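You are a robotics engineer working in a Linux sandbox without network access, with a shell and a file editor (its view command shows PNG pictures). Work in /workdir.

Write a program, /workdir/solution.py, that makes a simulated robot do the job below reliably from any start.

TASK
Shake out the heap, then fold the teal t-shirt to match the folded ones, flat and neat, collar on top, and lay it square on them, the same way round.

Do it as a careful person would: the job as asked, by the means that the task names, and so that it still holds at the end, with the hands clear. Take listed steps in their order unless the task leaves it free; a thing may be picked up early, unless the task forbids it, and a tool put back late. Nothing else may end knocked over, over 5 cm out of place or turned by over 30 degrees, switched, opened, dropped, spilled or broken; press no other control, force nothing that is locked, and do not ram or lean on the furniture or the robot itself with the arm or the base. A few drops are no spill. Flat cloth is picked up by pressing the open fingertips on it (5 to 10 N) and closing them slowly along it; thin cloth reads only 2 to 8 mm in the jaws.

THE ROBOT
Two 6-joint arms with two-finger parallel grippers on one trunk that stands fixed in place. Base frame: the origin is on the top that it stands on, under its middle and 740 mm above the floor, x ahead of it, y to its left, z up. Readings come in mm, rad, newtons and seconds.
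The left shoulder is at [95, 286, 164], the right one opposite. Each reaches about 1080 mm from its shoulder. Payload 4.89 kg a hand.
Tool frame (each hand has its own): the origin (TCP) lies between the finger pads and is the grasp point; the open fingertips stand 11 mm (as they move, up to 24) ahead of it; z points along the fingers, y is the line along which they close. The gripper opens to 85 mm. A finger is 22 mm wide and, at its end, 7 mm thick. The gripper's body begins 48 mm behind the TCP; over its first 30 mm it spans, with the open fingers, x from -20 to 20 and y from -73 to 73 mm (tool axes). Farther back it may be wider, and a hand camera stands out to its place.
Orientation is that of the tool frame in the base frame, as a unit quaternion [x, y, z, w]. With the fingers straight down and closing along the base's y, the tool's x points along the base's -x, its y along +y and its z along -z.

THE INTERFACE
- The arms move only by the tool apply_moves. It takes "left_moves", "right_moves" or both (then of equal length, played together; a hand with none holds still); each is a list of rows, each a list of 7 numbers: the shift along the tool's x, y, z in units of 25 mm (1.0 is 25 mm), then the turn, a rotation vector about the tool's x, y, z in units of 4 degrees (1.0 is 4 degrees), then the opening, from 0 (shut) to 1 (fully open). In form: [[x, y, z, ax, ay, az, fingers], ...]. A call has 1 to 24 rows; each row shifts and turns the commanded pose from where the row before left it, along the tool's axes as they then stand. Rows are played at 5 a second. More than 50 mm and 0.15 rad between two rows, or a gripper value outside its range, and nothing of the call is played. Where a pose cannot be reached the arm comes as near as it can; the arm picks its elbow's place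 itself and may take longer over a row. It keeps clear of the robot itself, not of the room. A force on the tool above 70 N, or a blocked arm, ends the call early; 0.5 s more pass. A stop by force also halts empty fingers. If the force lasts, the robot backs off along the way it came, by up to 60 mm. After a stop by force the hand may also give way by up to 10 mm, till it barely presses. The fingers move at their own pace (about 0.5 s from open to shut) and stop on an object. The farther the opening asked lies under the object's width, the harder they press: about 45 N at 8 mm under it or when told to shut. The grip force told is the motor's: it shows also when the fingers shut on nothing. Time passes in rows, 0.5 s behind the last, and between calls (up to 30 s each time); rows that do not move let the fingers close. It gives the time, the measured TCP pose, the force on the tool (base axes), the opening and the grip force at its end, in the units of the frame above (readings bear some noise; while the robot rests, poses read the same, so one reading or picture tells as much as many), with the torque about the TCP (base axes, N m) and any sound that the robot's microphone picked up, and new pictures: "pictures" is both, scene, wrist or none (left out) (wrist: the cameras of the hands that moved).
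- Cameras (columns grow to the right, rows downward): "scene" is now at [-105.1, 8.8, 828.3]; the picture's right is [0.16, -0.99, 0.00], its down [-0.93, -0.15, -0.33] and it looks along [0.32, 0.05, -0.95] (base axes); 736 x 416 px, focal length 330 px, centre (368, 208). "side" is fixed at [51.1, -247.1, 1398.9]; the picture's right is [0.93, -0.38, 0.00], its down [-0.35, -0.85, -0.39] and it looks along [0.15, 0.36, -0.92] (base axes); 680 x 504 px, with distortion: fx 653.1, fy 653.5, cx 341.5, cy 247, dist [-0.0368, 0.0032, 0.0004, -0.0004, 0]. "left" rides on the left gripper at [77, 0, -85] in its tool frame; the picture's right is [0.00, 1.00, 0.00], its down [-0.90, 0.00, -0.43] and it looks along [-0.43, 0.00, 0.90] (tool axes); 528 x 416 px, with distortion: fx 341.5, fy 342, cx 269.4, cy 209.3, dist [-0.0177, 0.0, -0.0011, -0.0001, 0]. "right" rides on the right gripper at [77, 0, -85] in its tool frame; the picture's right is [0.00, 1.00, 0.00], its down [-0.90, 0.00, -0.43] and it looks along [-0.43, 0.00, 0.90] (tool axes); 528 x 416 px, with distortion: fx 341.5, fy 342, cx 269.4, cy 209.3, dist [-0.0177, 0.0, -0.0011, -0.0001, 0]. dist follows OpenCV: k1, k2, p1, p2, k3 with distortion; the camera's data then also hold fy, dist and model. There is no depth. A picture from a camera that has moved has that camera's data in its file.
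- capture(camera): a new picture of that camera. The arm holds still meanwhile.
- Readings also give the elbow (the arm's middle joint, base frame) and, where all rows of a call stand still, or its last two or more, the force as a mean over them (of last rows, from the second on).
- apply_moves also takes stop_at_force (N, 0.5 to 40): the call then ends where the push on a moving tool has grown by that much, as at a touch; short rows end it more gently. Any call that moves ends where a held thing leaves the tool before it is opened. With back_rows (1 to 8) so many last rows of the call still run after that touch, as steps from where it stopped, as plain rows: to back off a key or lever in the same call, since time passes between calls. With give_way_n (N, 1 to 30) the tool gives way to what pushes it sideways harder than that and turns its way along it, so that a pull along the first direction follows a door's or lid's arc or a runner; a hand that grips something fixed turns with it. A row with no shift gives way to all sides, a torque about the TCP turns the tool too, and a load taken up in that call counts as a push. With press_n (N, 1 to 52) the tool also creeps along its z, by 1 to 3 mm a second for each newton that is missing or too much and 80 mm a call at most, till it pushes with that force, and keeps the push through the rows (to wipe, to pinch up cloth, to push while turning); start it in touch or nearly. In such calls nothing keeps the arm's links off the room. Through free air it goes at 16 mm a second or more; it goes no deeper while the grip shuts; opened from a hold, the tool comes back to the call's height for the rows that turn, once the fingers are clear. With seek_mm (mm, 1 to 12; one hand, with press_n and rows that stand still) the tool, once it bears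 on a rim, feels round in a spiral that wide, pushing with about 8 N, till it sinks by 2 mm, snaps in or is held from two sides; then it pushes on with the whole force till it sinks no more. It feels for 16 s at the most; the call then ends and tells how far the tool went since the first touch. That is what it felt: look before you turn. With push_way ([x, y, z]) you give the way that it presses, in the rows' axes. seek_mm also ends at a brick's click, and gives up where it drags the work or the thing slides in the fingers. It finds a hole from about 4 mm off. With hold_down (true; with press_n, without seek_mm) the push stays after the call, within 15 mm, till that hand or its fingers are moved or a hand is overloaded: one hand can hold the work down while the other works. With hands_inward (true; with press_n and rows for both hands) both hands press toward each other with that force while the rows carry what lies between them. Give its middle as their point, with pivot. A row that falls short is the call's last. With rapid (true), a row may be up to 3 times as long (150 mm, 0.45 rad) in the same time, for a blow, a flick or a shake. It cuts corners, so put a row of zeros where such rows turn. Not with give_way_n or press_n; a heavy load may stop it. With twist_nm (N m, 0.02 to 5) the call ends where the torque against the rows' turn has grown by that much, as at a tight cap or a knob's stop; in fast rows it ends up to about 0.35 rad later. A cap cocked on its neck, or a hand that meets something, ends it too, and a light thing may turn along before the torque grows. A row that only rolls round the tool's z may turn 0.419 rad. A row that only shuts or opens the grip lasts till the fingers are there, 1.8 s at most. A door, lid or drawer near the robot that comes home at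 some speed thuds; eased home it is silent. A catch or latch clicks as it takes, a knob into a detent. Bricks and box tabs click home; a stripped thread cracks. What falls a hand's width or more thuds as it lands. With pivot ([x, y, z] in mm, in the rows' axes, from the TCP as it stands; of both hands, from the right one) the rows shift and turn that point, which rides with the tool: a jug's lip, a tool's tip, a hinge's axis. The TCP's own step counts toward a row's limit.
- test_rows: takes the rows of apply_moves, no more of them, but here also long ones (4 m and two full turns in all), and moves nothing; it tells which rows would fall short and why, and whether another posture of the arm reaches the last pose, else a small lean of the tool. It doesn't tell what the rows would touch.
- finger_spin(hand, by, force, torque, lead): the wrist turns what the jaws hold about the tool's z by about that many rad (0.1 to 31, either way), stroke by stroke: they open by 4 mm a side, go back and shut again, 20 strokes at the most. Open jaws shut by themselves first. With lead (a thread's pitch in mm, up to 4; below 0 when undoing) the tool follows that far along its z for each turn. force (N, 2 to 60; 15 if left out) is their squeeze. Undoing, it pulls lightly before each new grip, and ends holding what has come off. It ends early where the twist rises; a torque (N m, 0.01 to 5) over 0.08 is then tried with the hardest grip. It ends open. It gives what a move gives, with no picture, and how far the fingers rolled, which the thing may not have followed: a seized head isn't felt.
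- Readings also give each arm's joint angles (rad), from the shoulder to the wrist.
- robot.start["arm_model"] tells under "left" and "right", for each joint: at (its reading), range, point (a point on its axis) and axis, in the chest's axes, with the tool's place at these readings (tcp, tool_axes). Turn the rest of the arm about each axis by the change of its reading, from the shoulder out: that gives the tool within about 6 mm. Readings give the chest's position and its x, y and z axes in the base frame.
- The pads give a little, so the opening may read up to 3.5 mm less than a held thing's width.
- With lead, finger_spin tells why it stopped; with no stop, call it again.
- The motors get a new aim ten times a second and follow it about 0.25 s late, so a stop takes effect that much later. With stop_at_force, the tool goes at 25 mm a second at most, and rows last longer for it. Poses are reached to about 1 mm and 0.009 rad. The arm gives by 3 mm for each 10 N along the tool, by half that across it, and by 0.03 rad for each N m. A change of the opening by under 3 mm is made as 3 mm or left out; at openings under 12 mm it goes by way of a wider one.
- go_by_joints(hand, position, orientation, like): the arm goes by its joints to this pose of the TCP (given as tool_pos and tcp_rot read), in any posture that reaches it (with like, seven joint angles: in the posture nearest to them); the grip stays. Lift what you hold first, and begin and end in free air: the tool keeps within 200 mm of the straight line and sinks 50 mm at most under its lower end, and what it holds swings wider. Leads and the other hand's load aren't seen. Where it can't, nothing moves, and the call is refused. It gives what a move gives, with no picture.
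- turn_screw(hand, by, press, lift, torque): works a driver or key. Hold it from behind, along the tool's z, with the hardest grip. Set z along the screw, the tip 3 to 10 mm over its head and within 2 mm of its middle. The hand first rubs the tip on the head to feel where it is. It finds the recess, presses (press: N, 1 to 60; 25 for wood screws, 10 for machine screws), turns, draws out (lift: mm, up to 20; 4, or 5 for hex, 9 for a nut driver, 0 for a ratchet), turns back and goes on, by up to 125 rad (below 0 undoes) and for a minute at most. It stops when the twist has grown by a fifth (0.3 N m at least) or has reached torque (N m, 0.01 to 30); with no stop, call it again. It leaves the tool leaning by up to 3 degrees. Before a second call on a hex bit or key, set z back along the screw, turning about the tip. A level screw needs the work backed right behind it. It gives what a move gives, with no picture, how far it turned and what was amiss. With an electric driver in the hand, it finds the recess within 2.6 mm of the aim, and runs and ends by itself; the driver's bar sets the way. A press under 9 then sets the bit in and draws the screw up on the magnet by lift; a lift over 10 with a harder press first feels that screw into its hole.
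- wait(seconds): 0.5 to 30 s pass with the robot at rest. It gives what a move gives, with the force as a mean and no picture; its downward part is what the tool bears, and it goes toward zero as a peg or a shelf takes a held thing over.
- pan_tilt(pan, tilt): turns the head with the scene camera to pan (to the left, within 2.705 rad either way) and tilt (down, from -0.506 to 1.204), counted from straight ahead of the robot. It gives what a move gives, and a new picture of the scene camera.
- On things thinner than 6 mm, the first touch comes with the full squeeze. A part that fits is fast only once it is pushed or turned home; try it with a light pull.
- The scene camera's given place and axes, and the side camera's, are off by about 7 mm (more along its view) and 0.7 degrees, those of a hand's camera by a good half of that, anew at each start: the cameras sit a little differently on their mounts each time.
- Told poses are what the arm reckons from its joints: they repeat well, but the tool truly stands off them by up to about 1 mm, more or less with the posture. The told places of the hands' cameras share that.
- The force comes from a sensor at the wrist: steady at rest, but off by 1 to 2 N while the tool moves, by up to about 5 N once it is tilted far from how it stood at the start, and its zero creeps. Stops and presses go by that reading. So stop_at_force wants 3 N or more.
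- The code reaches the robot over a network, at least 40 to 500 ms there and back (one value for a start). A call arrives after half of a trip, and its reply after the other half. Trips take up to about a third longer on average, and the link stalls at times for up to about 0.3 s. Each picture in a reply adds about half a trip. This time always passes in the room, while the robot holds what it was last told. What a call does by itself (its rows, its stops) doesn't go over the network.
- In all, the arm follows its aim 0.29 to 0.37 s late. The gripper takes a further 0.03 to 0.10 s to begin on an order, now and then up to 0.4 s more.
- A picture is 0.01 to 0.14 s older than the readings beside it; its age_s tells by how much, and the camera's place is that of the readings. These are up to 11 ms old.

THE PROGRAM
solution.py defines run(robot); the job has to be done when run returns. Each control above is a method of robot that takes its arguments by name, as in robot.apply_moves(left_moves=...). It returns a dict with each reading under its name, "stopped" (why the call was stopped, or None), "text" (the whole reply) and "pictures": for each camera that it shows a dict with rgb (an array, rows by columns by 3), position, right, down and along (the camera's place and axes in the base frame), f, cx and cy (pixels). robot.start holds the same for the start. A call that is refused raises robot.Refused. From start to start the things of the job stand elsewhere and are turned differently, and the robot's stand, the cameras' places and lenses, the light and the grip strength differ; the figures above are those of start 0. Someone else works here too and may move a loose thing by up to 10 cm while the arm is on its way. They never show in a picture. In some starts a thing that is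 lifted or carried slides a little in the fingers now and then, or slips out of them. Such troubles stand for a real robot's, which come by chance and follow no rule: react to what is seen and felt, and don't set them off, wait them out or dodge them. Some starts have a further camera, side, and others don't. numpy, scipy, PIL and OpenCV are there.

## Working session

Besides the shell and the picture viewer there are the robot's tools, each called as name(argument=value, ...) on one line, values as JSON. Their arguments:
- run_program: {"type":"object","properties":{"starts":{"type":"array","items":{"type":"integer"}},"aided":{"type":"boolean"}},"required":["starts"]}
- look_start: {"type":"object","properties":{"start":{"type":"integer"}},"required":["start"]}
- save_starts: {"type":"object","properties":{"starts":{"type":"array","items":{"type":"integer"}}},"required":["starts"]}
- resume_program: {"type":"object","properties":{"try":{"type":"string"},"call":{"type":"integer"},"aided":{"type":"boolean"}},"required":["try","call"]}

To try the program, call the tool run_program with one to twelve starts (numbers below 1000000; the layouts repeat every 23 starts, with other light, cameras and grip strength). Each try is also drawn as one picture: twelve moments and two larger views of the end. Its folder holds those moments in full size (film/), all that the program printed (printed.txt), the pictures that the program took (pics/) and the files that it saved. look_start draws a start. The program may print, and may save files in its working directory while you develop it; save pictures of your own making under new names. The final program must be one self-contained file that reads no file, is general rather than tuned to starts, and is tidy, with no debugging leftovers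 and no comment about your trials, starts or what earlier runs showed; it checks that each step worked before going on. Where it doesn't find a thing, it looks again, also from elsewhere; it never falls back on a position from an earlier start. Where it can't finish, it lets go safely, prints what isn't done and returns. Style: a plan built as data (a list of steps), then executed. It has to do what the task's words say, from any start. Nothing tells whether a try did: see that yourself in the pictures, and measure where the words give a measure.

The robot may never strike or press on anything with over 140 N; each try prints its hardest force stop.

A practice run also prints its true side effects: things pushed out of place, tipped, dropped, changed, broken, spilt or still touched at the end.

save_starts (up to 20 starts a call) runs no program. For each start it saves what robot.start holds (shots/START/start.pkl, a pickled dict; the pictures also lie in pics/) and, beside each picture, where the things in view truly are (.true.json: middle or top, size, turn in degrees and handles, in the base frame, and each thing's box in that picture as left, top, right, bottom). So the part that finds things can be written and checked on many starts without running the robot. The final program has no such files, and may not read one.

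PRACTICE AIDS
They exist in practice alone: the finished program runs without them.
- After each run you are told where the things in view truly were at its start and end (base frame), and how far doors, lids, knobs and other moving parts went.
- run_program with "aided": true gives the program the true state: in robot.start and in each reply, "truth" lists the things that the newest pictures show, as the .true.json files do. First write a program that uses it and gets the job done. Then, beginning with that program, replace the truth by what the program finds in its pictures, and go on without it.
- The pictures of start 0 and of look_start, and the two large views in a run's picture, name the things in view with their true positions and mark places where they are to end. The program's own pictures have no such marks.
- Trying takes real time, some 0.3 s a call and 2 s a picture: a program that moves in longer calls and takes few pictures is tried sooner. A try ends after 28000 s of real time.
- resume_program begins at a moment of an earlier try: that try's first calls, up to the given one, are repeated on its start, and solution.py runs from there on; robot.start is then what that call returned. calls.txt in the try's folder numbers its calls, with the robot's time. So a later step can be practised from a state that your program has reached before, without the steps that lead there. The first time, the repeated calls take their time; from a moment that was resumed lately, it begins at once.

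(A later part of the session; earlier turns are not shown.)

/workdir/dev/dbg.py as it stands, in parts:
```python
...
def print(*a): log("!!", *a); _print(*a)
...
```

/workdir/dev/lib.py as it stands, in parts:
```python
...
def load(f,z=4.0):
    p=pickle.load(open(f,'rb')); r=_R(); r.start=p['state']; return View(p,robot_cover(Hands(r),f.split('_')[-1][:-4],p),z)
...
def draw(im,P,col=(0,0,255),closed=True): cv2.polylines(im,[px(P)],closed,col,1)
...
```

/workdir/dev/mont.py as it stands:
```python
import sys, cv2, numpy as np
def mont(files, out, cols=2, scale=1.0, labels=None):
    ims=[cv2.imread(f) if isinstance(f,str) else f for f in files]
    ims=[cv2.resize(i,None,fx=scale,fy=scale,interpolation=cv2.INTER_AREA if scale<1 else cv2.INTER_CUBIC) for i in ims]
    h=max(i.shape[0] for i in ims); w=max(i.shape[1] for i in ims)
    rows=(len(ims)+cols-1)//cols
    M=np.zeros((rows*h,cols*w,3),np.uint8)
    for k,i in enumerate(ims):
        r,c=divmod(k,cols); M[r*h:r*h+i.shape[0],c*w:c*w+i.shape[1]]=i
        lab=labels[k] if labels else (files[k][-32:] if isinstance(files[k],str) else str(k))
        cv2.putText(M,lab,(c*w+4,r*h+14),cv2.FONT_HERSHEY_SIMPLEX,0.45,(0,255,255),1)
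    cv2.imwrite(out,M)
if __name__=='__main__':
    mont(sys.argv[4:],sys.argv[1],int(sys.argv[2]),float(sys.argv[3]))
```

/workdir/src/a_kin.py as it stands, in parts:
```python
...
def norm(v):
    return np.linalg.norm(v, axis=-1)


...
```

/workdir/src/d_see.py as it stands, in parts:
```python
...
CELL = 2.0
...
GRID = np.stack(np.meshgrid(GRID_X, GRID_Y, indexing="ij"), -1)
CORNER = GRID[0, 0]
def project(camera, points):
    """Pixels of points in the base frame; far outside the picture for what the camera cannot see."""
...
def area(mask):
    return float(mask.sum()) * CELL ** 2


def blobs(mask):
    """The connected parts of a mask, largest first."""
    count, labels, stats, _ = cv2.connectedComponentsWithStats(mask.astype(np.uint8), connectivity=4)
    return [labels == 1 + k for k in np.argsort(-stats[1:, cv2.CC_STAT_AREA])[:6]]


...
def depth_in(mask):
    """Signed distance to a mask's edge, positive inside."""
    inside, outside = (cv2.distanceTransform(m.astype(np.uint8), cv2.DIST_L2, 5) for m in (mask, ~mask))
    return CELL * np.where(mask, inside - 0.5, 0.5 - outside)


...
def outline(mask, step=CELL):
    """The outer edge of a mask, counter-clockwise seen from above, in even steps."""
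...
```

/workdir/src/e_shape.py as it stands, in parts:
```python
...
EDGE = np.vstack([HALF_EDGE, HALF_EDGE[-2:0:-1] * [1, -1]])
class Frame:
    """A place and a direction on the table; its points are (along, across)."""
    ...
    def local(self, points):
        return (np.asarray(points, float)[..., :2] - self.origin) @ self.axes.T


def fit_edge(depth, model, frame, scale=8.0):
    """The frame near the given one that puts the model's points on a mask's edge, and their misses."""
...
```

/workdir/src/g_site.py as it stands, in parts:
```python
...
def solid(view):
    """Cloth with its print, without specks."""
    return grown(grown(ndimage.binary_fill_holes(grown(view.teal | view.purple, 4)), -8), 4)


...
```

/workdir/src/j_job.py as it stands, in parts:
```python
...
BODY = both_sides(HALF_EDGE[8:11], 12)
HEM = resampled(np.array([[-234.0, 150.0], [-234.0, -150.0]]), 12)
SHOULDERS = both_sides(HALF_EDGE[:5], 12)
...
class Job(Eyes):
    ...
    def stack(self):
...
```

View /workdir/dev/a.png

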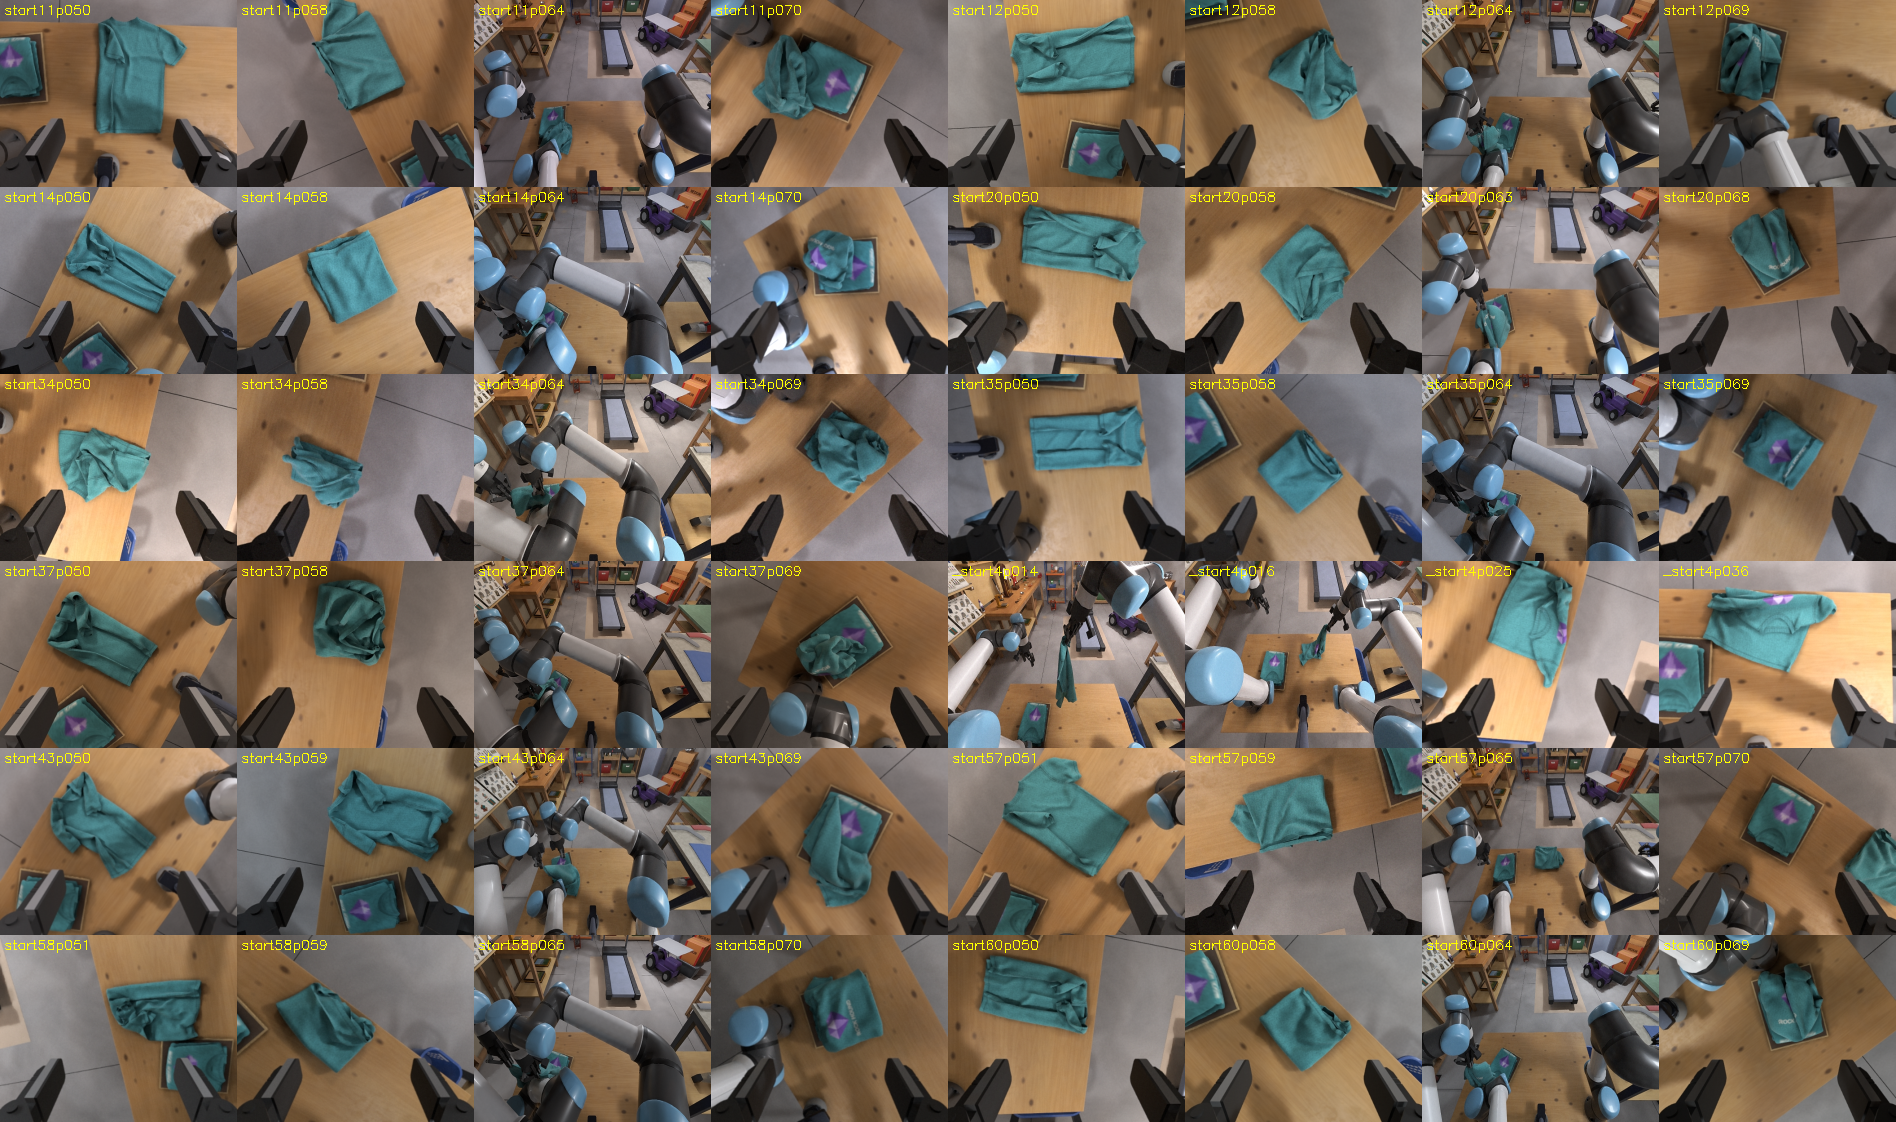

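```bash
cd /workdir; cat dev/e8.py dev/x_base.py; cut -c1-170 runs/012_start35/log.txt | head -90
```

```text
def run(robot):
    k = [11, 12, 14, 37, 4, 20, 34, 35, 60, 57, 58, 43].index(START)
    rel = k % 2; two = (k // 2) % 2; log("variant", rel, two)
    A = Eyes(robot); C = np.array([350., -60.])
    to_diagonal(A, "left", C, 520)
    v, m = look(A, (360, -60), 220, 260); L = outline(m); N = np.array(truth(A.now)["neck"][:2]); i = np.argmin(norm(L - N)); n = len(L)
    S = []
    for sg in (1, -1):
        j = i + sg * int(180 / CELL); t = unit(L[(j + 8) % n] - L[(j - 8) % n]); S.append((L[j % n] + 8 * perp(t), bearing(t)))
    S.sort(key=lambda s: -s[0][1]); log("spots", S)
    pinch(A, dict(zip(HANDS, S)), w=42)
    sep = A.tip("left") - A.tip("right"); turn = np.pi / 2 - bearing(sep); yaws = {h: A.yaw(h) + turn for h in HANDS}; half = norm(sep) / 2
    yaws = {h: np.pi / 2 * np.sign(np.sin(yaws[h])) for h in HANDS}
    A.carry({h: [(A.tip(h) + 150 * UP, A.yaw(h), inl(h, .1)), (at((330, -60 + (half - 15) * SIDE[h]), 500), yaws[h], inl(h, .3))] for h in HANDS}, speed=350)
    shake(A, 2)
    A.shift({h: [0, 40 * SIDE[h], 0] for h in HANDS}, stop_at_force=3, speed=40); log("span", 2 * half, norm(A.tip("left") - A.tip("right")))
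    x1 = {11: 545, 12: 575, 14: 570, 4: 555, 20: 530}[START % 23]
    lay(A, x1 - 420, x1, 440, yaws); release(A)
    fold_all(A, (x1 - 178, -60), rel, two, true_pile())
import os, re
D = np.radians
START = int(re.findall(r"start(\d+)", os.getcwd() + "start11")[0])
def goodyaw(h, xy, yaw):
    want = bearing(np.asarray(xy) - SHOULDER[h][:2]) + SIDE[h] * 0.3
    return yaw if abs(wrap(yaw - want)) <= np.pi / 2 else yaw + np.pi
def pinch(A, spots, w=45, press=7, z=6, fix=True):
    spots = {h: (xy, goodyaw(h, xy, y) if fix else y) for h, (xy, y) in spots.items()}
    offs = {h: np.outer([0, .15, -.15, .3, -.3, .45, -.45, .6, -.6], heading(y)) for h, (xy, y) in spots.items()}
    low = A.poses_for({h: (at(xy, z), y, (0, 0)) for h, (xy, y) in spots.items()}, offsets=offs)
    A.travel({h: (p + 50 * UP, R) for h, (p, R) in low.items()}, opening={h: w / 85 for h in spots})
    A.go({h: [low[h]] for h in spots})
    A.send({h: [[0] * 6 + [w / 85]] * 2 + [[0] * 7] for h in spots}, press_n=press)
def corners(A, tilt=1.05):
    A.call("pan_tilt", pan=0, tilt=tilt); return np.array(truth(A.now)["own_corners"])
def parkpose(h): return (at((560, 520 * SIDE[h]), 300), fingers_down(0))
def park(A, hands=HANDS):
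    A.travel({h: parkpose(h) for h in hands}, opening={h: 1 for h in hands})
def inl(h, a): return np.array([0.3, -SIDE[h]]) * a
def lay(A, x0, x1, drop, yaws, lean=0.5, z=14):
    y = {h: A.tip(h)[1] - 3 * SIDE[h] for h in HANDS}; s = np.sign(x1 - x0)
    A.carry({h: [(at((x0, y[h]), drop + 10), yaws[h], inl(h, .2)), (at((x0 + 0.45 * (x1 - x0), y[h]), 0.4 * drop), yaws[h], inl(h, .2)), (at((x1, y[h]), z), yaws[h], inl(h, .05) + [-lean * s, 0])] for h in HANDS})
def release(A, hands=HANDS):
    A.grip({h: 0.4 for h in hands})
    A.shift({h: 60 * UP - 50 * A.axes(h)[:, 2] for h in hands}, speed=400)
def box(c, hx, hy): return np.array(c) + np.array([[sx * hx, sy * hy] for sx in (-1, -.5, 0, .5, 1) for sy in (-1, -.5, 0, .5, 1) if max(abs(sx), abs(sy)) == 1 and (sx > -.4 or abs(sy) < 1 or hy < 200)])
def look(A, c, hx=260, hy=280, z=4.0):
    v = A.look(box(c, hx, hy), z)
    m = ndimage.binary_fill_holes(max(blobs(grown(grown(v.teal | v.purple, 4), -4)), key=lambda b: sample(depth_in(b), c)))
    log("area", area(m))
    return v, m
def to_diagonal(A, hold, C, x1):
    c = np.array(truth(A.robot.start)["centre"][:2]); free = OTHER[hold]
    A.travel({hold: (at(c, 120), fingers_down(-0.8 * SIDE[hold])), free: (at((520, 330 * SIDE[free]), 300), fingers_down(-0.5 * SIDE[free]))}, opening={hold: 0.45})
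    A.shift({hold: -60 * UP}); A.grip({hold: 0})
    for k in range(2):
        free = OTHER[hold]; d = np.array([0.3, 0.95 * SIDE[hold]]); T = C - 60 * d; yw = -0.8 * SIDE[hold]
        A.carry({hold: [(at(T, 400), yw, inl(hold, .2)), (at(T, 590), yw, inl(hold, .4))]}, speed=450)
        P = corners(A, 0.7); i = np.argmin(P[:, 2]) if k == 0 else np.argmin(P[:2, 2]); length = 590 - P[i, 2]; log("length", length)
        A.carry({hold: [(at(T, length - 10), yw, inl(hold, .3)), (at(T + 200 * d, length - 200), yw, inl(hold, .3))]})
        P = corners(A)
        pinch(A, {free: (P[i, :2] + 8 * d, bearing(d) + np.pi / 2 * (k == 1))})
        if k == 0:
            A.send({free: [[0, 0, -1.8, 0, 0, 0, 0]] * 3, hold: [[0] * 6 + [1]] * 3})
            A.travel({hold: (at(C + [150, 380 * SIDE[hold]], 330), fingers_down(-0.5 * SIDE[hold]))})
            hold = free
    yaws = {h: A.yaw(h) for h in HANDS}
    A.carry({h: [(at((330, C[1] + 190 * SIDE[h]), 380), yaws[h], inl(h, .3))] for h in HANDS}, speed=350)
    lay(A, x1 - 300, x1, 320, yaws); release(A)
def shake(A, kind):
    def rows(h, steps): return [list(A.axes(h).T @ np.array(s, float) / 25) + [0, 0, 0, 0] for s in steps]
    if kind == 1: steps = [[0, 0, 70], [0, 0, 0], [0, 0, -70], [0, 0, 0]] * 2
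    if kind == 2: steps = [[90, 0, 30], [0, 0, 0], [-90, 0, -30], [0, 0, 0]] * 2
    A.send({h: rows(h, steps + [[0, 0, 0]] * 3) for h in HANDS}, rapid=True)
variant 1 1
#1 t=1.5 real=1 cpu=0.6 apply_moves  travel<to_diagonal | l [372, -120, 120] F[0.0, -0.1, 0.1] w38.1 | r [520, -330, 300] F[0.2, -0.1, 0.6] w85.1
#2 t=3.1 real=9 cpu=0.6 apply_moves  go<shift<to_diagonal | l [372, -120, 61] F[0.0, -0.2, 2.4] w38.1
#3 t=6.0 real=48 cpu=0.6 apply_moves  grip<to_diagonal | l [372, -120, 60] F[-0.3, -0.7, 1.6] w4.8
#4 t=8.5 real=93 cpu=0.6 apply_moves  go<carry<to_diagonal | l [331, -110, 610] F[-0.1, -0.1, 0.6] w4.5
#5 t=10.4 real=110 cpu=0.6 pan_tilt  corners<to_diagonal
     truth [[375.0, -190.0, 412.0], [389.0, -124.0, 477.0], [344.0, -162.0, 261.0], [285.0, -170.0, 209.0]] neck [368.0, -53.0, 231.0] open 0.11 top 606.0
length 381.0
#6 t=13.9 real=145 cpu=0.7 apply_moves  go<carry<to_diagonal | l [391, 80, 202] F[-0.4, -0.9, 1.0] w4.5
#7 t=15.6 real=162 cpu=0.7 pan_tilt  corners<to_diagonal
     truth [[423.0, -5.0, 5.0], [435.0, 58.0, 62.0], [349.0, -116.0, 1.0], [270.0, -136.0, 1.0]] neck [377.0, -50.0, 1.0] open 0.18 top 197.0
#8 t=18.0 real=185 cpu=0.7 apply_moves  travel<pinch<to_diagonal | r [272, -130, 79] F[0.2, 0.1, 0.0] w45.1
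#9 t=19.6 real=200 cpu=0.7 apply_moves  go<pinch<to_diagonal | r [272, -128, 27] F[-0.4, -0.1, 0.7] w45.1
#10 t=26.2 real=268 cpu=0.8 apply_moves  pinch<to_diagonal | r [272, -128, 26] F[0.7, -0.5, 6.5] w3.5
#11 t=27.9 real=287 cpu=0.8 apply_moves  to_diagonal | l [390, 80, 202] F[-0.3, -0.7, 1.1] w85.1 | r [272, -129, 159] F[0.1, 0.2, 0.1] w3.5
#12 t=29.8 real=302 cpu=0.8 apply_moves  travel<to_diagonal | l [501, 320, 330] F[0.3, 0.2, -0.6] w85.1
#13 t=32.2 real=326 cpu=0.8 apply_moves  go<carry<to_diagonal | r [330, -10, 609] F[0.1, 0.0, -1.6] w3.5
#14 t=33.9 real=339 cpu=0.8 pan_tilt  corners<to_diagonal
     truth [[304.0, -42.0, 230.0], [397.0, -9.0, 64.0], [299.0, 0.0, 102.0], [326.0, -8.0, 587.0]] neck [289.0, 51.0, 351.0] open 0.11 top 607.0
length 526.0
#15 t=36.9 real=361 cpu=0.9 apply_moves  go<carry<to_diagonal | r [390, -200, 347] F[0.1, 0.1, -0.8] w3.5
#16 t=38.6 real=372 cpu=0.9 pan_tilt  corners<to_diagonal
     truth [[353.0, -157.0, 2.0], [395.0, -23.0, 2.0], [292.0, 6.0, 10.0], [385.0, -199.0, 325.0]] neck [357.0, -120.0, 89.0] open 0.21 top 344.0
#17 t=40.9 real=388 cpu=0.9 apply_moves  travel<pinch<to_diagonal | l [396, -31, 78] F[0.5, -0.7, 0.6] w45.1
#18 t=42.4 real=400 cpu=0.9 apply_moves  go<pinch<to_diagonal | l [398, -31, 31] F[-1.0, -0.2, 7.3] w45.6
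#19 t=45.1 real=437 cpu=0.9 apply_moves  pinch<to_diagonal | l [398, -32, 34] F[0.9, -1.5, 7.9] w8.0
#20 t=47.6 real=472 cpu=1.0 apply_moves  go<carry<to_diagonal | l [331, 136, 399] F[0.1, -1.2, -0.2] w7.7 | r [328, -256, 402] F[0.3, 1.1, -0.9] w3.5
#21 t=51.4 real=517 cpu=1.0 apply_moves  go<carry<lay | l [532, 127, 37] F[-1.8, -0.1, 8.2] w7.2 | r [530, -247, 33] F[-0.1, -0.2, 0.8] w3.5
#22 t=53.8 real=543 cpu=1.0 apply_moves  grip<release<to_diagonal | l [532, 127, 38] F[1.0, 0.0, -0.6] w33.9 | r [530, -247, 33] F[-0.2, -0.3, 0.8] w33.6
#23 t=55.3 real=555 cpu=1.0 apply_moves  go<shift<release | l [554, 130, 140] F[1.4, 0.3, -1.7] w33.9 | r [553, -250, 137] F[0.2, -0.3, 0.3] w33.6
#24 t=57.8 real=558 cpu=1.1 apply_moves  travel<look<look | l [501, 470, 299] F[0.3, -0.5, -0.3] w84.8 | r [361, -48, 416] F[-0.1, 0.6, 0.1] w84.8
#25 t=57.8 real=559 cpu=1.1 capture right view<look<look
     truth [[345.0, 37.0, 21.0], [505.0, 153.0, 7.0], [346.0, 168.0, 12.0], [514.0, -254.0, 12.0]] neck [355.0, -45.0, 8.0] open 0.42 top 45.0
area 70896.0
spots [(array([354.69188507, 125.70863918]), -1.5277328717749663), (array([ 456.06935383, -182.74656314]), -0.7797865176178048)]
#26 t=61.5 real=561 cpu=1.2 apply_moves  travel<pinch | l [354, 126, 78] F[0.8, 0.0, 0.1] w42.4 | r [456, -183, 78] F[0.2, 0.4, 0.8] w41.6
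#27 t=63.0 real=567 cpu=1.2 apply_moves  go<pinch | l [355, 126, 28] F[0.4, -0.2, 2.5] w42.9 | r [456, -183, 28] F[0.4, 0.3, 0.5] w41.6
#28 t=65.9 real=592 cpu=1.3 apply_moves  pinch | l [356, 125, 30] F[1.7, 1.0, 6.4] w4.0 | r [457, -182, 27] F[1.5, 0.5, 8.2] w2.4
#29 t=68.7 real=619 cpu=1.3 apply_moves  go<carry | l [330, 93, 518] F[0.4, -0.1, 0.0] w4.0 | r [330, -212, 519] F[0.5, 0.2, -0.5] w1.9
#30 t=72.0 real=646 cpu=1.3 apply_moves  shake | l [331, 93, 518] F[0.0, -0.6, 0.4] w4.0 | r [330, -211, 519] F[0.2, 0.5, -0.7] w2.4
#31 t=74.7 real=666 cpu=1.3 apply_moves  go<shift | l [330, 133, 519] F[0.2, -3.3, 0.4] w4.0 | r [330, -251, 519] F[0.2, 3.1, -0.4] w2.4
span 323.29 371.03
#32 t=79.3 real=702 cpu=1.4 apply_moves  go<carry<lay | l [584, 125, 33] F[0.7, -1.7, 0.0] w4.0 | r [586, -242, 34] F[0.0, 1.7, 0.2] w2.4
#33 t=80.8 real=715 cpu=1.4 apply_moves  grip<release | l [584, 125, 33] F[0.9, 0.6, -0.8] w33.9 | r [586, -242, 34] F[-0.1, -0.5, 0.4] w34.4
#34 t=82.3 real=724 cpu=1.4 apply_moves  go<shift<release | l [608, 129, 137] F[1.0, -0.6, -1.6] w33.9 | r [609, -245, 139] F[0.3, -0.6, 0.0] w34.4
#35 t=85.0 real=727 cpu=1.4 apply_moves  travel<look<look | l [502, 469, 301] F[0.9, -0.8, -0.6] w85.1 | r [404, -45, 558] F[0.1, -0.4, -0.6] w85.1
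#36 t=85.0 real=728 cpu=1.5 capture right view<look<look
     truth [[173.0, -207.0, 10.0], [195.0, 131.0, 2.0], [594.0, 172.0, 7.0], [529.0, -302.0, 11.0]] neck [614.0, -39.0, 2.0] open 0.89 top 28.0
area 154508.0
fit [408.1, -44.0] -0.09 7.1131544
grips [array([ 67.80241128, 190.10638965]), array([-196.30410628,  162.49819516])]
cost 0.03 ['right', 'left']
#37 t=90.0 real=731 cpu=1.8 apply_moves  travel<take<side_fold | l [197, -187, 78] F[0.3, -0.2, -0.2] w41.9 | r [460, -238, 77] F[0.4, -0.1, 0.2] w41.6
#38 t=91.7 real=735 cpu=1.8 apply_moves  go<take<side_fold | l [197, -188, 28] F[0.1, -0.2, 0.3] w41.9 | r [458, -240, 28] F[0.1, 0.1, 0.8] w41.9
#39 t=94.5 real=761 cpu=1.8 apply_moves  take<side_fold<fold_all | l [198, -188, 26] F[0.2, 1.1, 7.2] w3.2 | r [458, -240, 28] F[0.6, 2.0, 5.9] w3.5
#40 t=98.2 real=793 cpu=1.8 apply_moves  go<side_fold<fold_all | l [206, -86, 33] F[0.9, -1.2, 1.8] w3.2 | r [472, -84, 32] F[0.1, -0.5, 1.0] w3.5
#41 t=99.9 real=805 cpu=1.8 apply_moves  go<letgo<side_fold | l [209, -63, 33] F[0.1, -0.5, 0.6] w33.9 | r [474, -60, 34] F[-0.2, -0.1, 0.5] w34.4
#42 t=101.5 real=814 cpu=1.8 apply_moves  go<letgo<side_fold | l [210, -63, 105] F[0.1, -0.3, -0.2] w33.9 | r [474, -61, 104] F[0.2, 0.0, 0.0] w34.4
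grips [array([ 60.77693992, 189.73248325]), array([-202.73706829,  154.21248129])]
cost 0.03 ['right', 'left']
#43 t=104.2 real=819 cpu=2.0 apply_moves  travel<take<side_fold | l [221, 128, 78] F[0.7, -0.4, 0.2] w41.9 | r [486, 140, 78] F[0.5, -0.3, 0.1] w42.4
#44 t=105.7 real=823 cpu=2.1 apply_moves  go<take<side_fold | l [220, 128, 28] F[0.8, 0.1, 0.7] w41.9 | r [486, 140, 28] F[0.0, 0.2, 0.8] w42.4
#45 t=112.2 real=876 cpu=2.1 apply_moves  take<side_fold<fold_all | l [221, 128, 26] F[-0.7, -1.3, 5.3] w1.6 | r [487, 140, 26] F[-0.7, -1.4, 6.9] w4.5
#46 t=114.9 real=906 cpu=2.1 apply_moves  go<side_fold<fold_all | l [212, 45, 32] F[1.2, 0.4, 1.7] w1.3 | r [472, -16, 32] F[-0.3, 0.5, 0.6] w4.5
#47 t=116.7 real=924 cpu=2.1 apply_moves  go<letgo<side_fold | l [210, 20, 33] F[0.2, 0.4, -0.2] w34.4 | r [470, -39, 34] F[0.3, 0.4, -0.1] w34.4
#48 t=118.2 real=935 cpu=2.1 apply_moves  go<letgo<side_fold | l [210, 20, 104] F[0.6, -0.7, -0.1] w34.4 | r [469, -39, 104] F[0.0, 0.4, -0.5] w34.4
#49 t=121.0 real=942 cpu=2.2 apply_moves  travel<look<look | l [501, 469, 300] F[0.2, -0.1, 0.2] w84.8 | r [349, -118, 536] F[1.0, -0.2, -0.7] w85.1
#50 t=121.0 real=943 cpu=2.2 capture right view<look<look
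     truth [[185.0, -53.0, 21.0], [182.0, 47.0, 16.0], [477.0, 54.0, 25.0], [471.0, -142.0, 30.0]] neck [619.0, -47.0, 2.0] open 0.54 top 46.0
area 92648.0
hem [-224.3, 91.0] 220.95
hem [-218.8, -68.7] 220.95
cost 0.05 ['left', 'right']
#51 t=125.1 real=947 cpu=2.4 apply_moves  travel<take<half_fold | l [194, 67, 79] F[0.5, -0.6, -0.1] w41.9 | r [184, -94, 78] F[0.1, -0.1, 0.3] w41.9
#52 t=126.7 real=951 cpu=2.4 apply_moves  go<take<half_fold | l [192, 67, 28] F[0.0, -0.3, 1.3] w41.9 | r [184, -92, 28] F[0.4, -0.1, 0.9] w41.9
#53 t=128.8 real=970 cpu=2.4 apply_moves  take<half_fold<fold_all | l [193, 67, 28] F[0.4, 0.4, 6.5] w4.0 | r [184, -92, 28] F[1.1, 1.0, 5.5] w4.0
#54 t=133.3 real=1011 cpu=2.4 apply_moves  go<half_fold<fold_all | l [601, 31, 41] F[-0.3, -0.1, 1.4] w4.0 | r [586, -132, 40] F[-0.9, 0.2, 2.3] w4.5
#55 t=135.1 real=1028 cpu=2.4 apply_moves  go<letgo<half_fold | l [626, 27, 43] F[0.4, -0.1, 0.0] w33.9 | r [611, -132, 43] F[-0.2, 0.1, 0.0] w34.4
#56 t=136.6 real=1039 cpu=2.4 apply_moves  go<letgo<half_fold | l [626, 27, 115] F[1.0, -0.1, 0.4] w33.9 | r [611, -132, 114] F[0.2, 0.1, 0.0] w34.4
#57 t=139.0 real=1046 cpu=2.5 apply_moves  travel<look<look | l [520, -76, 442] F[0.4, -0.5, -0.5] w85.1 | r [500, -471, 299] F[0.6, 0.2, -0.1] w85.1
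#58 t=139.0 real=1047 cpu=2.5 capture left view<look<look
     truth [[617.0, -109.0, 8.0], [625.0, 12.0, 19.0], [489.0, 56.0, 25.0], [493.0, -149.0, 21.0]] neck [622.0, -44.0, 2.0] open 0.28 top 45.0
area 46456.0
cost 0.76 ['left', 'right']
#59 t=143.0 real=1050 cpu=2.7 apply_moves  travel<take<transfer | l [426, 40, 94] F[1.3, -0.2, 0.0] w60.5 | r [420, -120, 94] F[0.3, 0.1, -0.1] w60.5
#60 t=144.6 real=1054 cpu=2.7 apply_moves  go<take<transfer | l [425, 41, 44] F[0.2, 0.2, 0.6] w60.5 | r [420, -120, 44] F[-0.2, 0.1, 0.2] w60.5
#61 t=147.9 real=1086 cpu=2.7 apply_moves  take<transfer<fold_all | l [426, 41, 37] F[0.5, 0.3, 6.1] w8.0 | r [420, -119, 36] F[0.7, 0.1, 5.7] w7.7
#62 t=151.7 real=1120 cpu=2.8 apply_moves  go<transfer<fold_all | l [461, 119, 357] F[0.5, -0.6, 0.0] w8.0 | r [448, -41, 358] F[-0.3, 0.2, -0.8] w7.2
#63 t=156.0 real=1160 cpu=2.8 apply_moves  go<transfer<fold_all | l [197, 435, 350] F[1.7, -0.9, -0.6] w8.0 | r [158, 274, 350] F[5.7, 0.8, 1.8] w8.0
#64 t=157.6 real=1179 cpu=2.8 pan_tilt  corners<transfer<fold_all
```

```bash
cd /workdir; python3 - <<'E'
exec(open('/workdir/dev/lib.py').read())
fs=['012_start35/p025_*','012_start35/p036_*','012_start35/p050_*','012_start35/p058_*','012_start35/p069_*','012_start14/p058_*']
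ims=[pickle.load(open(glob.glob('/workdir/runs/'+f)[0],'rb'))['rgb'][...,::-1].copy() for f in fs]
mont(ims,'/workdir/dev/a.png',3,1.2,fs)
E
```

```text
(no output)
```

View /workdir/dev/a.png

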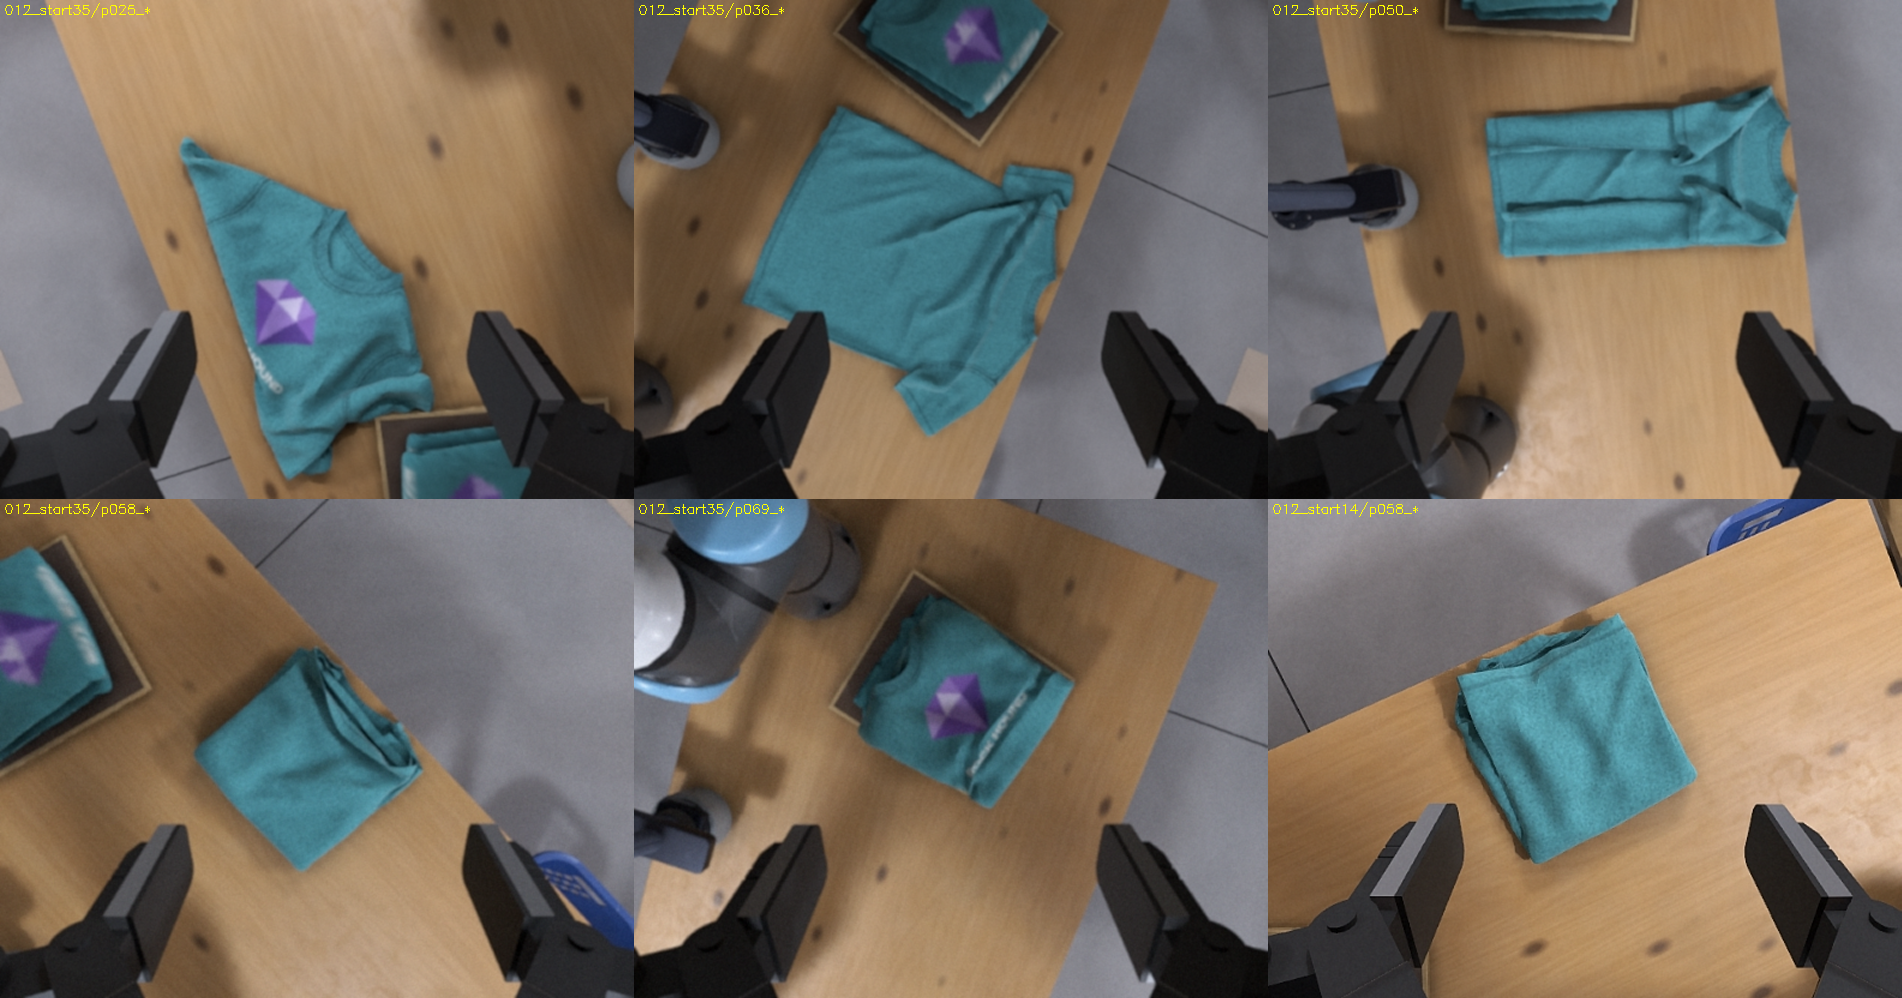

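```bash
cd /workdir; grep -h "pinch<fold_half\|pinch<stack" runs/016_*/log.txt | grep -v travel | awk 'NR%2==0' | cut -c1-200; for d in runs/012_*; do echo $d $(grep "take<half_fold<fold_all" $d/log.txt | grep -o "w[0-9.]*" | tr '\n' ' ') $(grep "take<transfer<fold_all" $d/log.txt | grep -o " w[0-9.]*" | tr '\n' ' ') $(grep truth $d/log.txt | tail -5 | grep -o "top [0-9.]*" | tr '\n' ' '); done; sed -n 36,66p runs/016_start71/log.txt | cut -c1-250; python3 - <<'E'
import pickle,glob
for f in sorted(glob.glob('/workdir/runs/016_start71/p*.pkl'))[-4:]:
    s=pickle.load(open(f,'rb'))['state']; print(f,s['left_joint angles'],s['right_joint angles'])
s=pickle.load(open('/workdir/shots/2/start.pkl','rb')); print([j['range'] for j in s['arm_model']['left']['joints']] if 'joints' in s['arm_model']['left'] else s['arm_model']['left'])
E
sed -n 44,50p runs/016_start71/calls.txt | cut -c1-400
```

```text
#105 t=279.1 real=1720 cpu=40  pinch<fold_half | l [199, 41, 4] F[-1.8, 2.1, 8.1] w3.0 | r [125, -222, 7] F[1.1, -1.3, 6.7] w4.2
#115 t=302.6 real=1877 cpu=41  pinch<stack | l [348, -182, 16] F[-1.0, 1.3, 7.0] w8.4 | r [289, -331, 17] F[-0.5, 0.3, 5.5] w4.9
#67 t=169.0 real=999 cpu=18  pinch<fold_half | l [131, 38, 6] F[2.0, -1.3, 13.1] w1.2 | r [108, -94, 7] F[1.8, -0.9, 7.8] w2.4
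#73 t=194.8 real=1174 cpu=29  pinch<fold_half | l [104, 115, 6] F[1.5, -0.8, 6.2] w3.1 | r [324, 41, 5] F[-1.2, 0.1, 7.4] w5.9
#87 t=228.7 real=1351 cpu=32  pinch<stack | l [447, 138, 8] F[2.2, 1.3, 1.6] w0.0 | r [371, 257, 13] F[-0.2, 2.1, 5.6] w3.7
#117 t=297.5 real=2067 cpu=48  pinch<fold_half | l [52, 186, 8] F[-0.2, -0.6, 7.1] w3.0 | r [177, 284, 9] F[-0.4, -0.1, 10.9] w3.0
#104 t=252.8 real=1576 cpu=22  pinch<fold_half | l [179, 114, 4] F[1.7, 1.2, 7.3] w4.1 | r [249, -136, 5] F[-1.3, -0.2, 7.3] w3.1
#114 t=273.1 real=1699 cpu=23  pinch<stack | l [406, 13, 11] F[-0.3, -0.6, 6.7] w4.4 | r [432, -145, 16] F[0.7, -0.3, 5.6] w3.1
runs/012_start11 w4.5 w3.5 w0.6 top 27.0 top 34.0 top 37.0 top 103.0 top 103.0
runs/012_start12 w4.8 w4.8 w4.4 top 29.0 top 43.0 top 68.0 top 357.0 top 125.0
runs/012_start14 w4.1 w3.5 w6.1 w6.7 top 37.0 top 44.0 top 42.0 top 351.0 top 133.0
runs/012_start20 w1.6 w3.2 w2.4 top 35.0 top 43.0 top 46.0 top 337.0 top 104.0
runs/012_start34 w0.0 w2.3 w9.9 w7.2 top 46.0 top 54.0 top 66.0 top 371.0 top 107.0
runs/012_start35 w4.0 w4.0 w8.0 w7.7 top 28.0 top 46.0 top 45.0 top 350.0 top 91.0
runs/012_start37 w4.8 w4.0 w4.8 w4.8 top 37.0 top 58.0 top 58.0 top 344.0 top 171.0
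runs/012_start4 top 218.0 top 616.0 top 309.0 top 53.0 top 43.0
runs/012_start43 w3.6 w0.0 w1.7 w0.0 top 46.0 top 51.0 top 51.0 top 332.0 top 98.0
runs/012_start57 w3.7 w3.7 w0.0 top 26.0 top 30.0 top 40.0 top 40.0 top 40.0
runs/012_start58 w3.6 w4.0 w3.2 w5.2 top 41.0 top 52.0 top 60.0 top 345.0 top 91.0
runs/012_start60 w2.4 w3.1 w2.4 top 43.0 top 58.0 top 51.0 top 337.0 top 105.0
     find_neck [232. -71.] misfit 2.9 print False
     plan_shoulders (['left'], True)
#27 t=84.5 real=553 cpu=37  travel<pinch<lay_flat | l [113, -160, 46] F[0.6, -0.1, 0.0] w41.5 | r [230, -770, 309] F[0.6, 0.1, 0.1] w85.3
#28 t=85.6 real=563 cpu=37  pinch<lay_flat | l [112, -162, 7] F[-0.1, 0.8, 5.6] w42.0
#29 t=88.3 real=592 cpu=37  pinch<lay_flat | l [111, -162, 8] F[-1.5, 0.3, 7.8] w4.9
!! lay it face down: no room for the arms on this way
#30 t=90.3 real=611 cpu=37  grip<let_go | l [111, -162, 10] F[-0.3, -0.6, 0.7] w42.3
#31 t=91.8 real=624 cpu=37  shift<let_go | l [111, -160, 145] F[-0.3, 0.0, -0.6] w42.3
#32 t=94.8 real=643 cpu=37  travel<look<see<lay_flat | l [142, -4, 399] F[1.2, -0.2, 0.6] w85.3 | r [500, -471, 278] F[0.4, -0.1, -0.2] w85.3
#33 t=94.8 real=644 cpu=37 left look<see<lay_flat
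     truth [[101.0, 185.0, 1.0], [280.0, 7.0, 1.0], [210.0, -58.0, 11.0], [27.0, 100.0, 21.0]] neck [124.0, -123.0, 18.0] open 0.43 top 72.0
#34 t=97.8 real=659 cpu=37  travel<look<see<lay_flat | l [83, -8, 393] F[0.4, 0.6, 1.3] w85.3 | r [501, -470, 278] F[0.4, -0.1, 0.2] w85.3
#35 t=97.8 real=661 cpu=37 left look<see<lay_flat
     truth [[101.0, 185.0, 1.0], [280.0, 7.0, 1.0], [210.0, -58.0, 11.0], [27.0, 100.0, 21.0]] neck [124.0, -123.0, 18.0] open 0.43 top 72.0
     find_neck [236. -69.] misfit 3.2 print False
!! lay it face down: the shoulders do not show
#36 t=101.1 real=681 cpu=37  travel<pinch<shake_out | l [113, 207, 46] F[0.6, 0.0, 0.7] w42.0 | r [282, -33, 50] F[0.3, 0.0, 0.0] w42.3
#37 t=102.3 real=690 cpu=37  pinch<shake_out | l [114, 207, 6] F[1.7, 0.4, 1.9] w42.0 | r [282, -35, 5] F[0.5, 0.3, 0.4] w42.3
#38 t=104.6 real=710 cpu=37  pinch<shake_out | l [113, 207, 7] F[1.7, -0.6, 4.6] w2.3 | r [283, -33, 5] F[-1.1, 1.5, 8.3] w3.2
#39 t=107.0 real=736 cpu=37  hang<shake_out | l [223, 242, 517] F[-0.4, -0.1, -0.1] w2.3 | r [360, 3, 516] F[-0.4, 0.1, -0.1] w3.2
#40 t=109.5 real=755 cpu=37  hang<shake_out | l [207, 271, 518] F[1.0, -2.4, -0.6] w2.3 | r [378, -25, 517] F[-1.4, 2.4, -0.4] w3.2 STOP stopped in row 4 (left hand): the force on the tool changed by as much
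#41 t=112.7 real=778 cpu=37  hang<shake_out | l [213, 262, 518] F[0.3, -0.9, 0.4] w2.3 | r [372, -16, 518] F[0.0, 1.3, -0.2] w3.2
     hang 171
#42 t=115.6 real=798 cpu=38  lay<shake_out | l [307, 319, 520] F[-0.2, -1.4, -0.4] w2.3 | r [469, 37, 519] F[-0.9, 1.7, -0.4] w3.2
#43 t=119.7 real=834 cpu=38  put<lay<shake_out | l [-117, 65, 28] F[24.7, -8.4, 12.8] w2.9 | r [42, -207, 23] F[-0.9, 17.7, 6.3] w3.2
#44 t=122.5 real=863 cpu=38  grip<put<lay<shake_out | l [-108, 61, 33] F[-1.3, 0.1, -1.6] w34.5 | r [41, -201, 26] F[0.5, 0.0, -0.1] w34.5 SHORT left hand (row 1: the arm can't take that pose from this posture; short by 0.0 mm and 0.07 rad)
#45 t=123.8 real=873 cpu=38  put<lay<shake_out | l [-158, 66, 75] F[-1.3, 0.4, -2.3] w34.5 | r [20, -232, 80] F[0.7, -0.2, -0.2] w34.5
#46 t=124.8 real=880 cpu=38  put<lay<shake_out | l [-144, 59, 85] F[-0.8, 0.2, -1.8] w34.5 | r [19, -223, 85] F[0.6, -0.4, -0.2] w34.5
#47 t=128.2 real=910 cpu=38  travel<look<see<lay_flat | l [-141, 318, 800] F[1.7, 2.3, -1.6] w85.3 | r [119, -246, 200] F[0.4, -0.2, -1.1] w85.3 SHORT left hand (row 9: joint 1 at its end (1 is at the shoulder); short by 59.0 mm and 0.105 rad)
#48 t=129.2 real=921 cpu=38  travel<look<see<lay_flat | l [-140, 320, 801] F[1.5, 1.7, -1.3] w85.3 | r [127, -249, 208] F[0.3, -0.3, -1.1] w85.3 SHORT left hand (row 1: joint 1 at its end (1 is at the shoulder); short by 93.0 mm and 0.157 rad)
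#49 t=130.3 real=936 cpu=38  travel<look<see<lay_flat | l [-138, 321, 803] F[1.1, 1.5, -1.3] w85.3 | r [132, -251, 214] F[0.4, -0.3, -0.8] w85.3 SHORT left hand (row 1: joint 1 at its end (1 is at the shoulder); short by 97.0 mm and 0.157 rad)
/workdir/runs/016_start71/p013_right.pkl [-0.422, -0.164, 0.0, 1.838, 1.677, 1.573, -0.419] [0.796, 0.157, 0.0, 1.531, 1.318, 1.388, 0.445]
/workdir/runs/016_start71/p026_left.pkl [0.529, -0.14, 0.0, 1.037, 0.679, 1.323, 0.424] [-0.421, -0.159, 0.0, 1.838, 1.677, 1.573, -0.419]
/workdir/runs/016_start71/p033_left.pkl [0.939, -0.052, 0.0, 1.4, 1.089, 1.379, 0.93] [-0.422, -0.162, 0.0, 1.84, 1.681, 1.573, -0.421]
/workdir/runs/016_start71/p035_left.pkl [1.215, 0.056, 0.0, 1.293, 1.0, 1.595, 0.291] [-0.419, -0.161, 0.0, 1.838, 1.681, 1.573, -0.417]
{'at': [-0.34104, 0.09948, 0.0, 1.58912, 1.68896, 1.57027, -0.34034], 'range': [[-2.96706, 2.96706], [-1.65806, 1.95477], [0.0, 0.0], [0.03491, 2.86234], [-1.15192, 4.76475], [-2.96706, 2.96706], [-3.05433, 3.05433]], 'point': [[60.0, 420.0, 0.0], [106.2, 289.9, 0.0], [106.2, 289.9, 0.0], [102.1, 427.5, 422.9], [469.0, 557.7, 376.9], [511.5, 438.0, 376.9], [605.8, 471.4, 276.9]], 'axis': [[0.0, 0.0, -1.0], [-0.3345, 0.9424, 0.0], [0.0, 0.0, 0.0], [-0.3345, 0.9424, 0.0], [0.3345, -0.9424, 0.0], [0.9424, 0.3345, 0.0004], [-0.0005, 0.0003, 1.0]], 'slides': [False, False, False, False, False, False, False], 'tcp': [605.8, 471.4, 134.9], 'tool_axes': [[-1.0, -0.0008, -0.0005], [-0.0008, 1.0, -0.0003], [0.0005, -0.0003, -1.0]]}
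44 122.5 s apply_moves
45 123.8 s apply_moves
46 124.8 s apply_moves
47 128.2 s apply_moves
48 129.2 s apply_moves
49 130.3 s apply_moves
50 131.3 s apply_moves
```

```bash
cd /workdir; tail -n2 runs/010_start37/log.txt runs/011_start20/log.txt | cut -c1-120; cat > /tmp/q2.py <<'E'
exec(open('/workdir/dev/lib.py').read())
fs=['016_start73/p048','016_start75/p054','016_start78/p098','016_start83/p098','016_start83/p056','016_start85/p054','016_start73/p032','012_start35/p036','012_start11/p036','012_start57/p037','016_start85/p084','016_start70/p070']
ims=[];labs=[]
for f in fs:
    g=glob.glob('/workdir/runs/'+f+'_*')
    if not g: print(f); continue
    v=load(g[0],3.); m=max(blobs(solid(v)),key=lambda b:area(b&(norm(GRID-[300,-60])<150))); L=outline(m); c=GRID[m].mean(0); D=depth_in(m)
    model=np.vstack([BODY,HEM,SHOULDERS])
    F,miss=min((fit_edge(D,model,Frame(c,a),15.) for a in np.radians(np.arange(-90,91,30))),key=lambda r:np.abs(r[1]).mean())
    P=F.local(L); w=[np.ptp(P[abs(P[:,0]-a)<6,1]).round() for a in (-200,-150,-100,-50,0)]
    print(f,'w',w,'len',np.ptp(P[abs(P[:,1])<70,0]).round(),np.ptp(P[abs(P[:,1])<8,0]).round(),'span',np.ptp(P[:,1]).round(),'area',area(m))
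    im=v.rgb[...,::-1].copy(); draw(im,F(EDGE),(0,255,255)); a=np.arange(290,-290,-1.25); cc=((F(np.stack(np.meshgrid(a,a,indexing='ij'),-1))-CORNER)/CELL).astype(np.float32)
    P3=np.dstack([F(np.stack(np.meshgrid(a,a,indexing='ij'),-1)),np.full((len(a),len(a)),3.)]); im=cv2.remap(v.camera['rgb'][...,::-1].copy(),project(v.camera,P3).astype(np.float32),None,cv2.INTER_CUBIC)
    cv2.polylines(im,[((290-EDGE[:,::-1])/1.25).astype(np.int32)],True,(0,255,255),1); ims.append(im); labs.append(f)
mont(ims,'/workdir/dev/a.png',4,1,labs)
E
OMP_NUM_THREADS=1 python3 /tmp/q2.py
```

```text
==> runs/010_start37/log.txt <==
     truth [[167.0, -196.0, 2.0], [176.0, 128.0, 10.0], [549.0, 207.0, 11.0], [522.0, -302.0, 10.0]] neck [622.0, -50.0,
area 155392.0

==> runs/011_start20/log.txt <==
     truth [[153.0, -176.0, 5.0], [160.0, 140.0, 11.0], [499.0, 188.0, 19.0], [494.0, -298.0, 14.0]] neck [607.0, -54.0,
area 152344.0
016_start73/p048 w [np.float64(343.0), np.float64(346.0), np.float64(346.0), np.float64(347.0), np.float64(345.0)] len 474.0 455.0 span 433.0 area 165484.0
016_start75/p054 w [np.float64(350.0), np.float64(350.0), np.float64(351.0), np.float64(351.0), np.float64(352.0)] len 475.0 457.0 span 432.0 area 167360.0
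016_start78/p098 w [np.float64(345.0), np.float64(334.0), np.float64(338.0), np.float64(337.0), np.float64(335.0)] len 475.0 456.0 span 403.0 area 158496.0
016_start83/p098 w [np.float64(316.0), np.float64(335.0), np.float64(344.0), np.float64(345.0), np.float64(346.0)] len 482.0 464.0 span 433.0 area 164640.0
016_start83/p056 w [np.float64(338.0), np.float64(342.0), np.float64(340.0), np.float64(337.0), np.float64(336.0)] len 435.0 420.0 span 433.0 area 148116.0
016_start85/p054 w [np.float64(330.0), np.float64(337.0), np.float64(338.0), np.float64(338.0), np.float64(339.0)] len 445.0 431.0 span 480.0 area 153392.0
016_start73/p032 w [np.float64(339.0), np.float64(340.0), np.float64(343.0), np.float64(345.0), np.float64(347.0)] len 453.0 430.0 span 460.0 area 157352.0
012_start35/p036 w [np.float64(336.0), np.float64(330.0), np.float64(313.0), np.float64(338.0), np.float64(335.0)] len 452.0 440.0 span 481.0 area 154968.0
012_start11/p036 w [np.float64(338.0), np.float64(321.0), np.float64(308.0), np.float64(344.0), np.float64(346.0)] len 471.0 454.0 span 512.0 area 169180.0
012_start57/p037
016_start85/p084 w [np.float64(339.0), np.float64(339.0), np.float64(337.0), np.float64(337.0), np.float64(333.0)] len 470.0 435.0 span 461.0 area 158052.0
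016_start70/p070 w [np.float64(312.0), np.float64(323.0), np.float64(319.0), np.float64(319.0), np.float64(318.0)] len 459.0 444.0 span 443.0 area 147344.0
```

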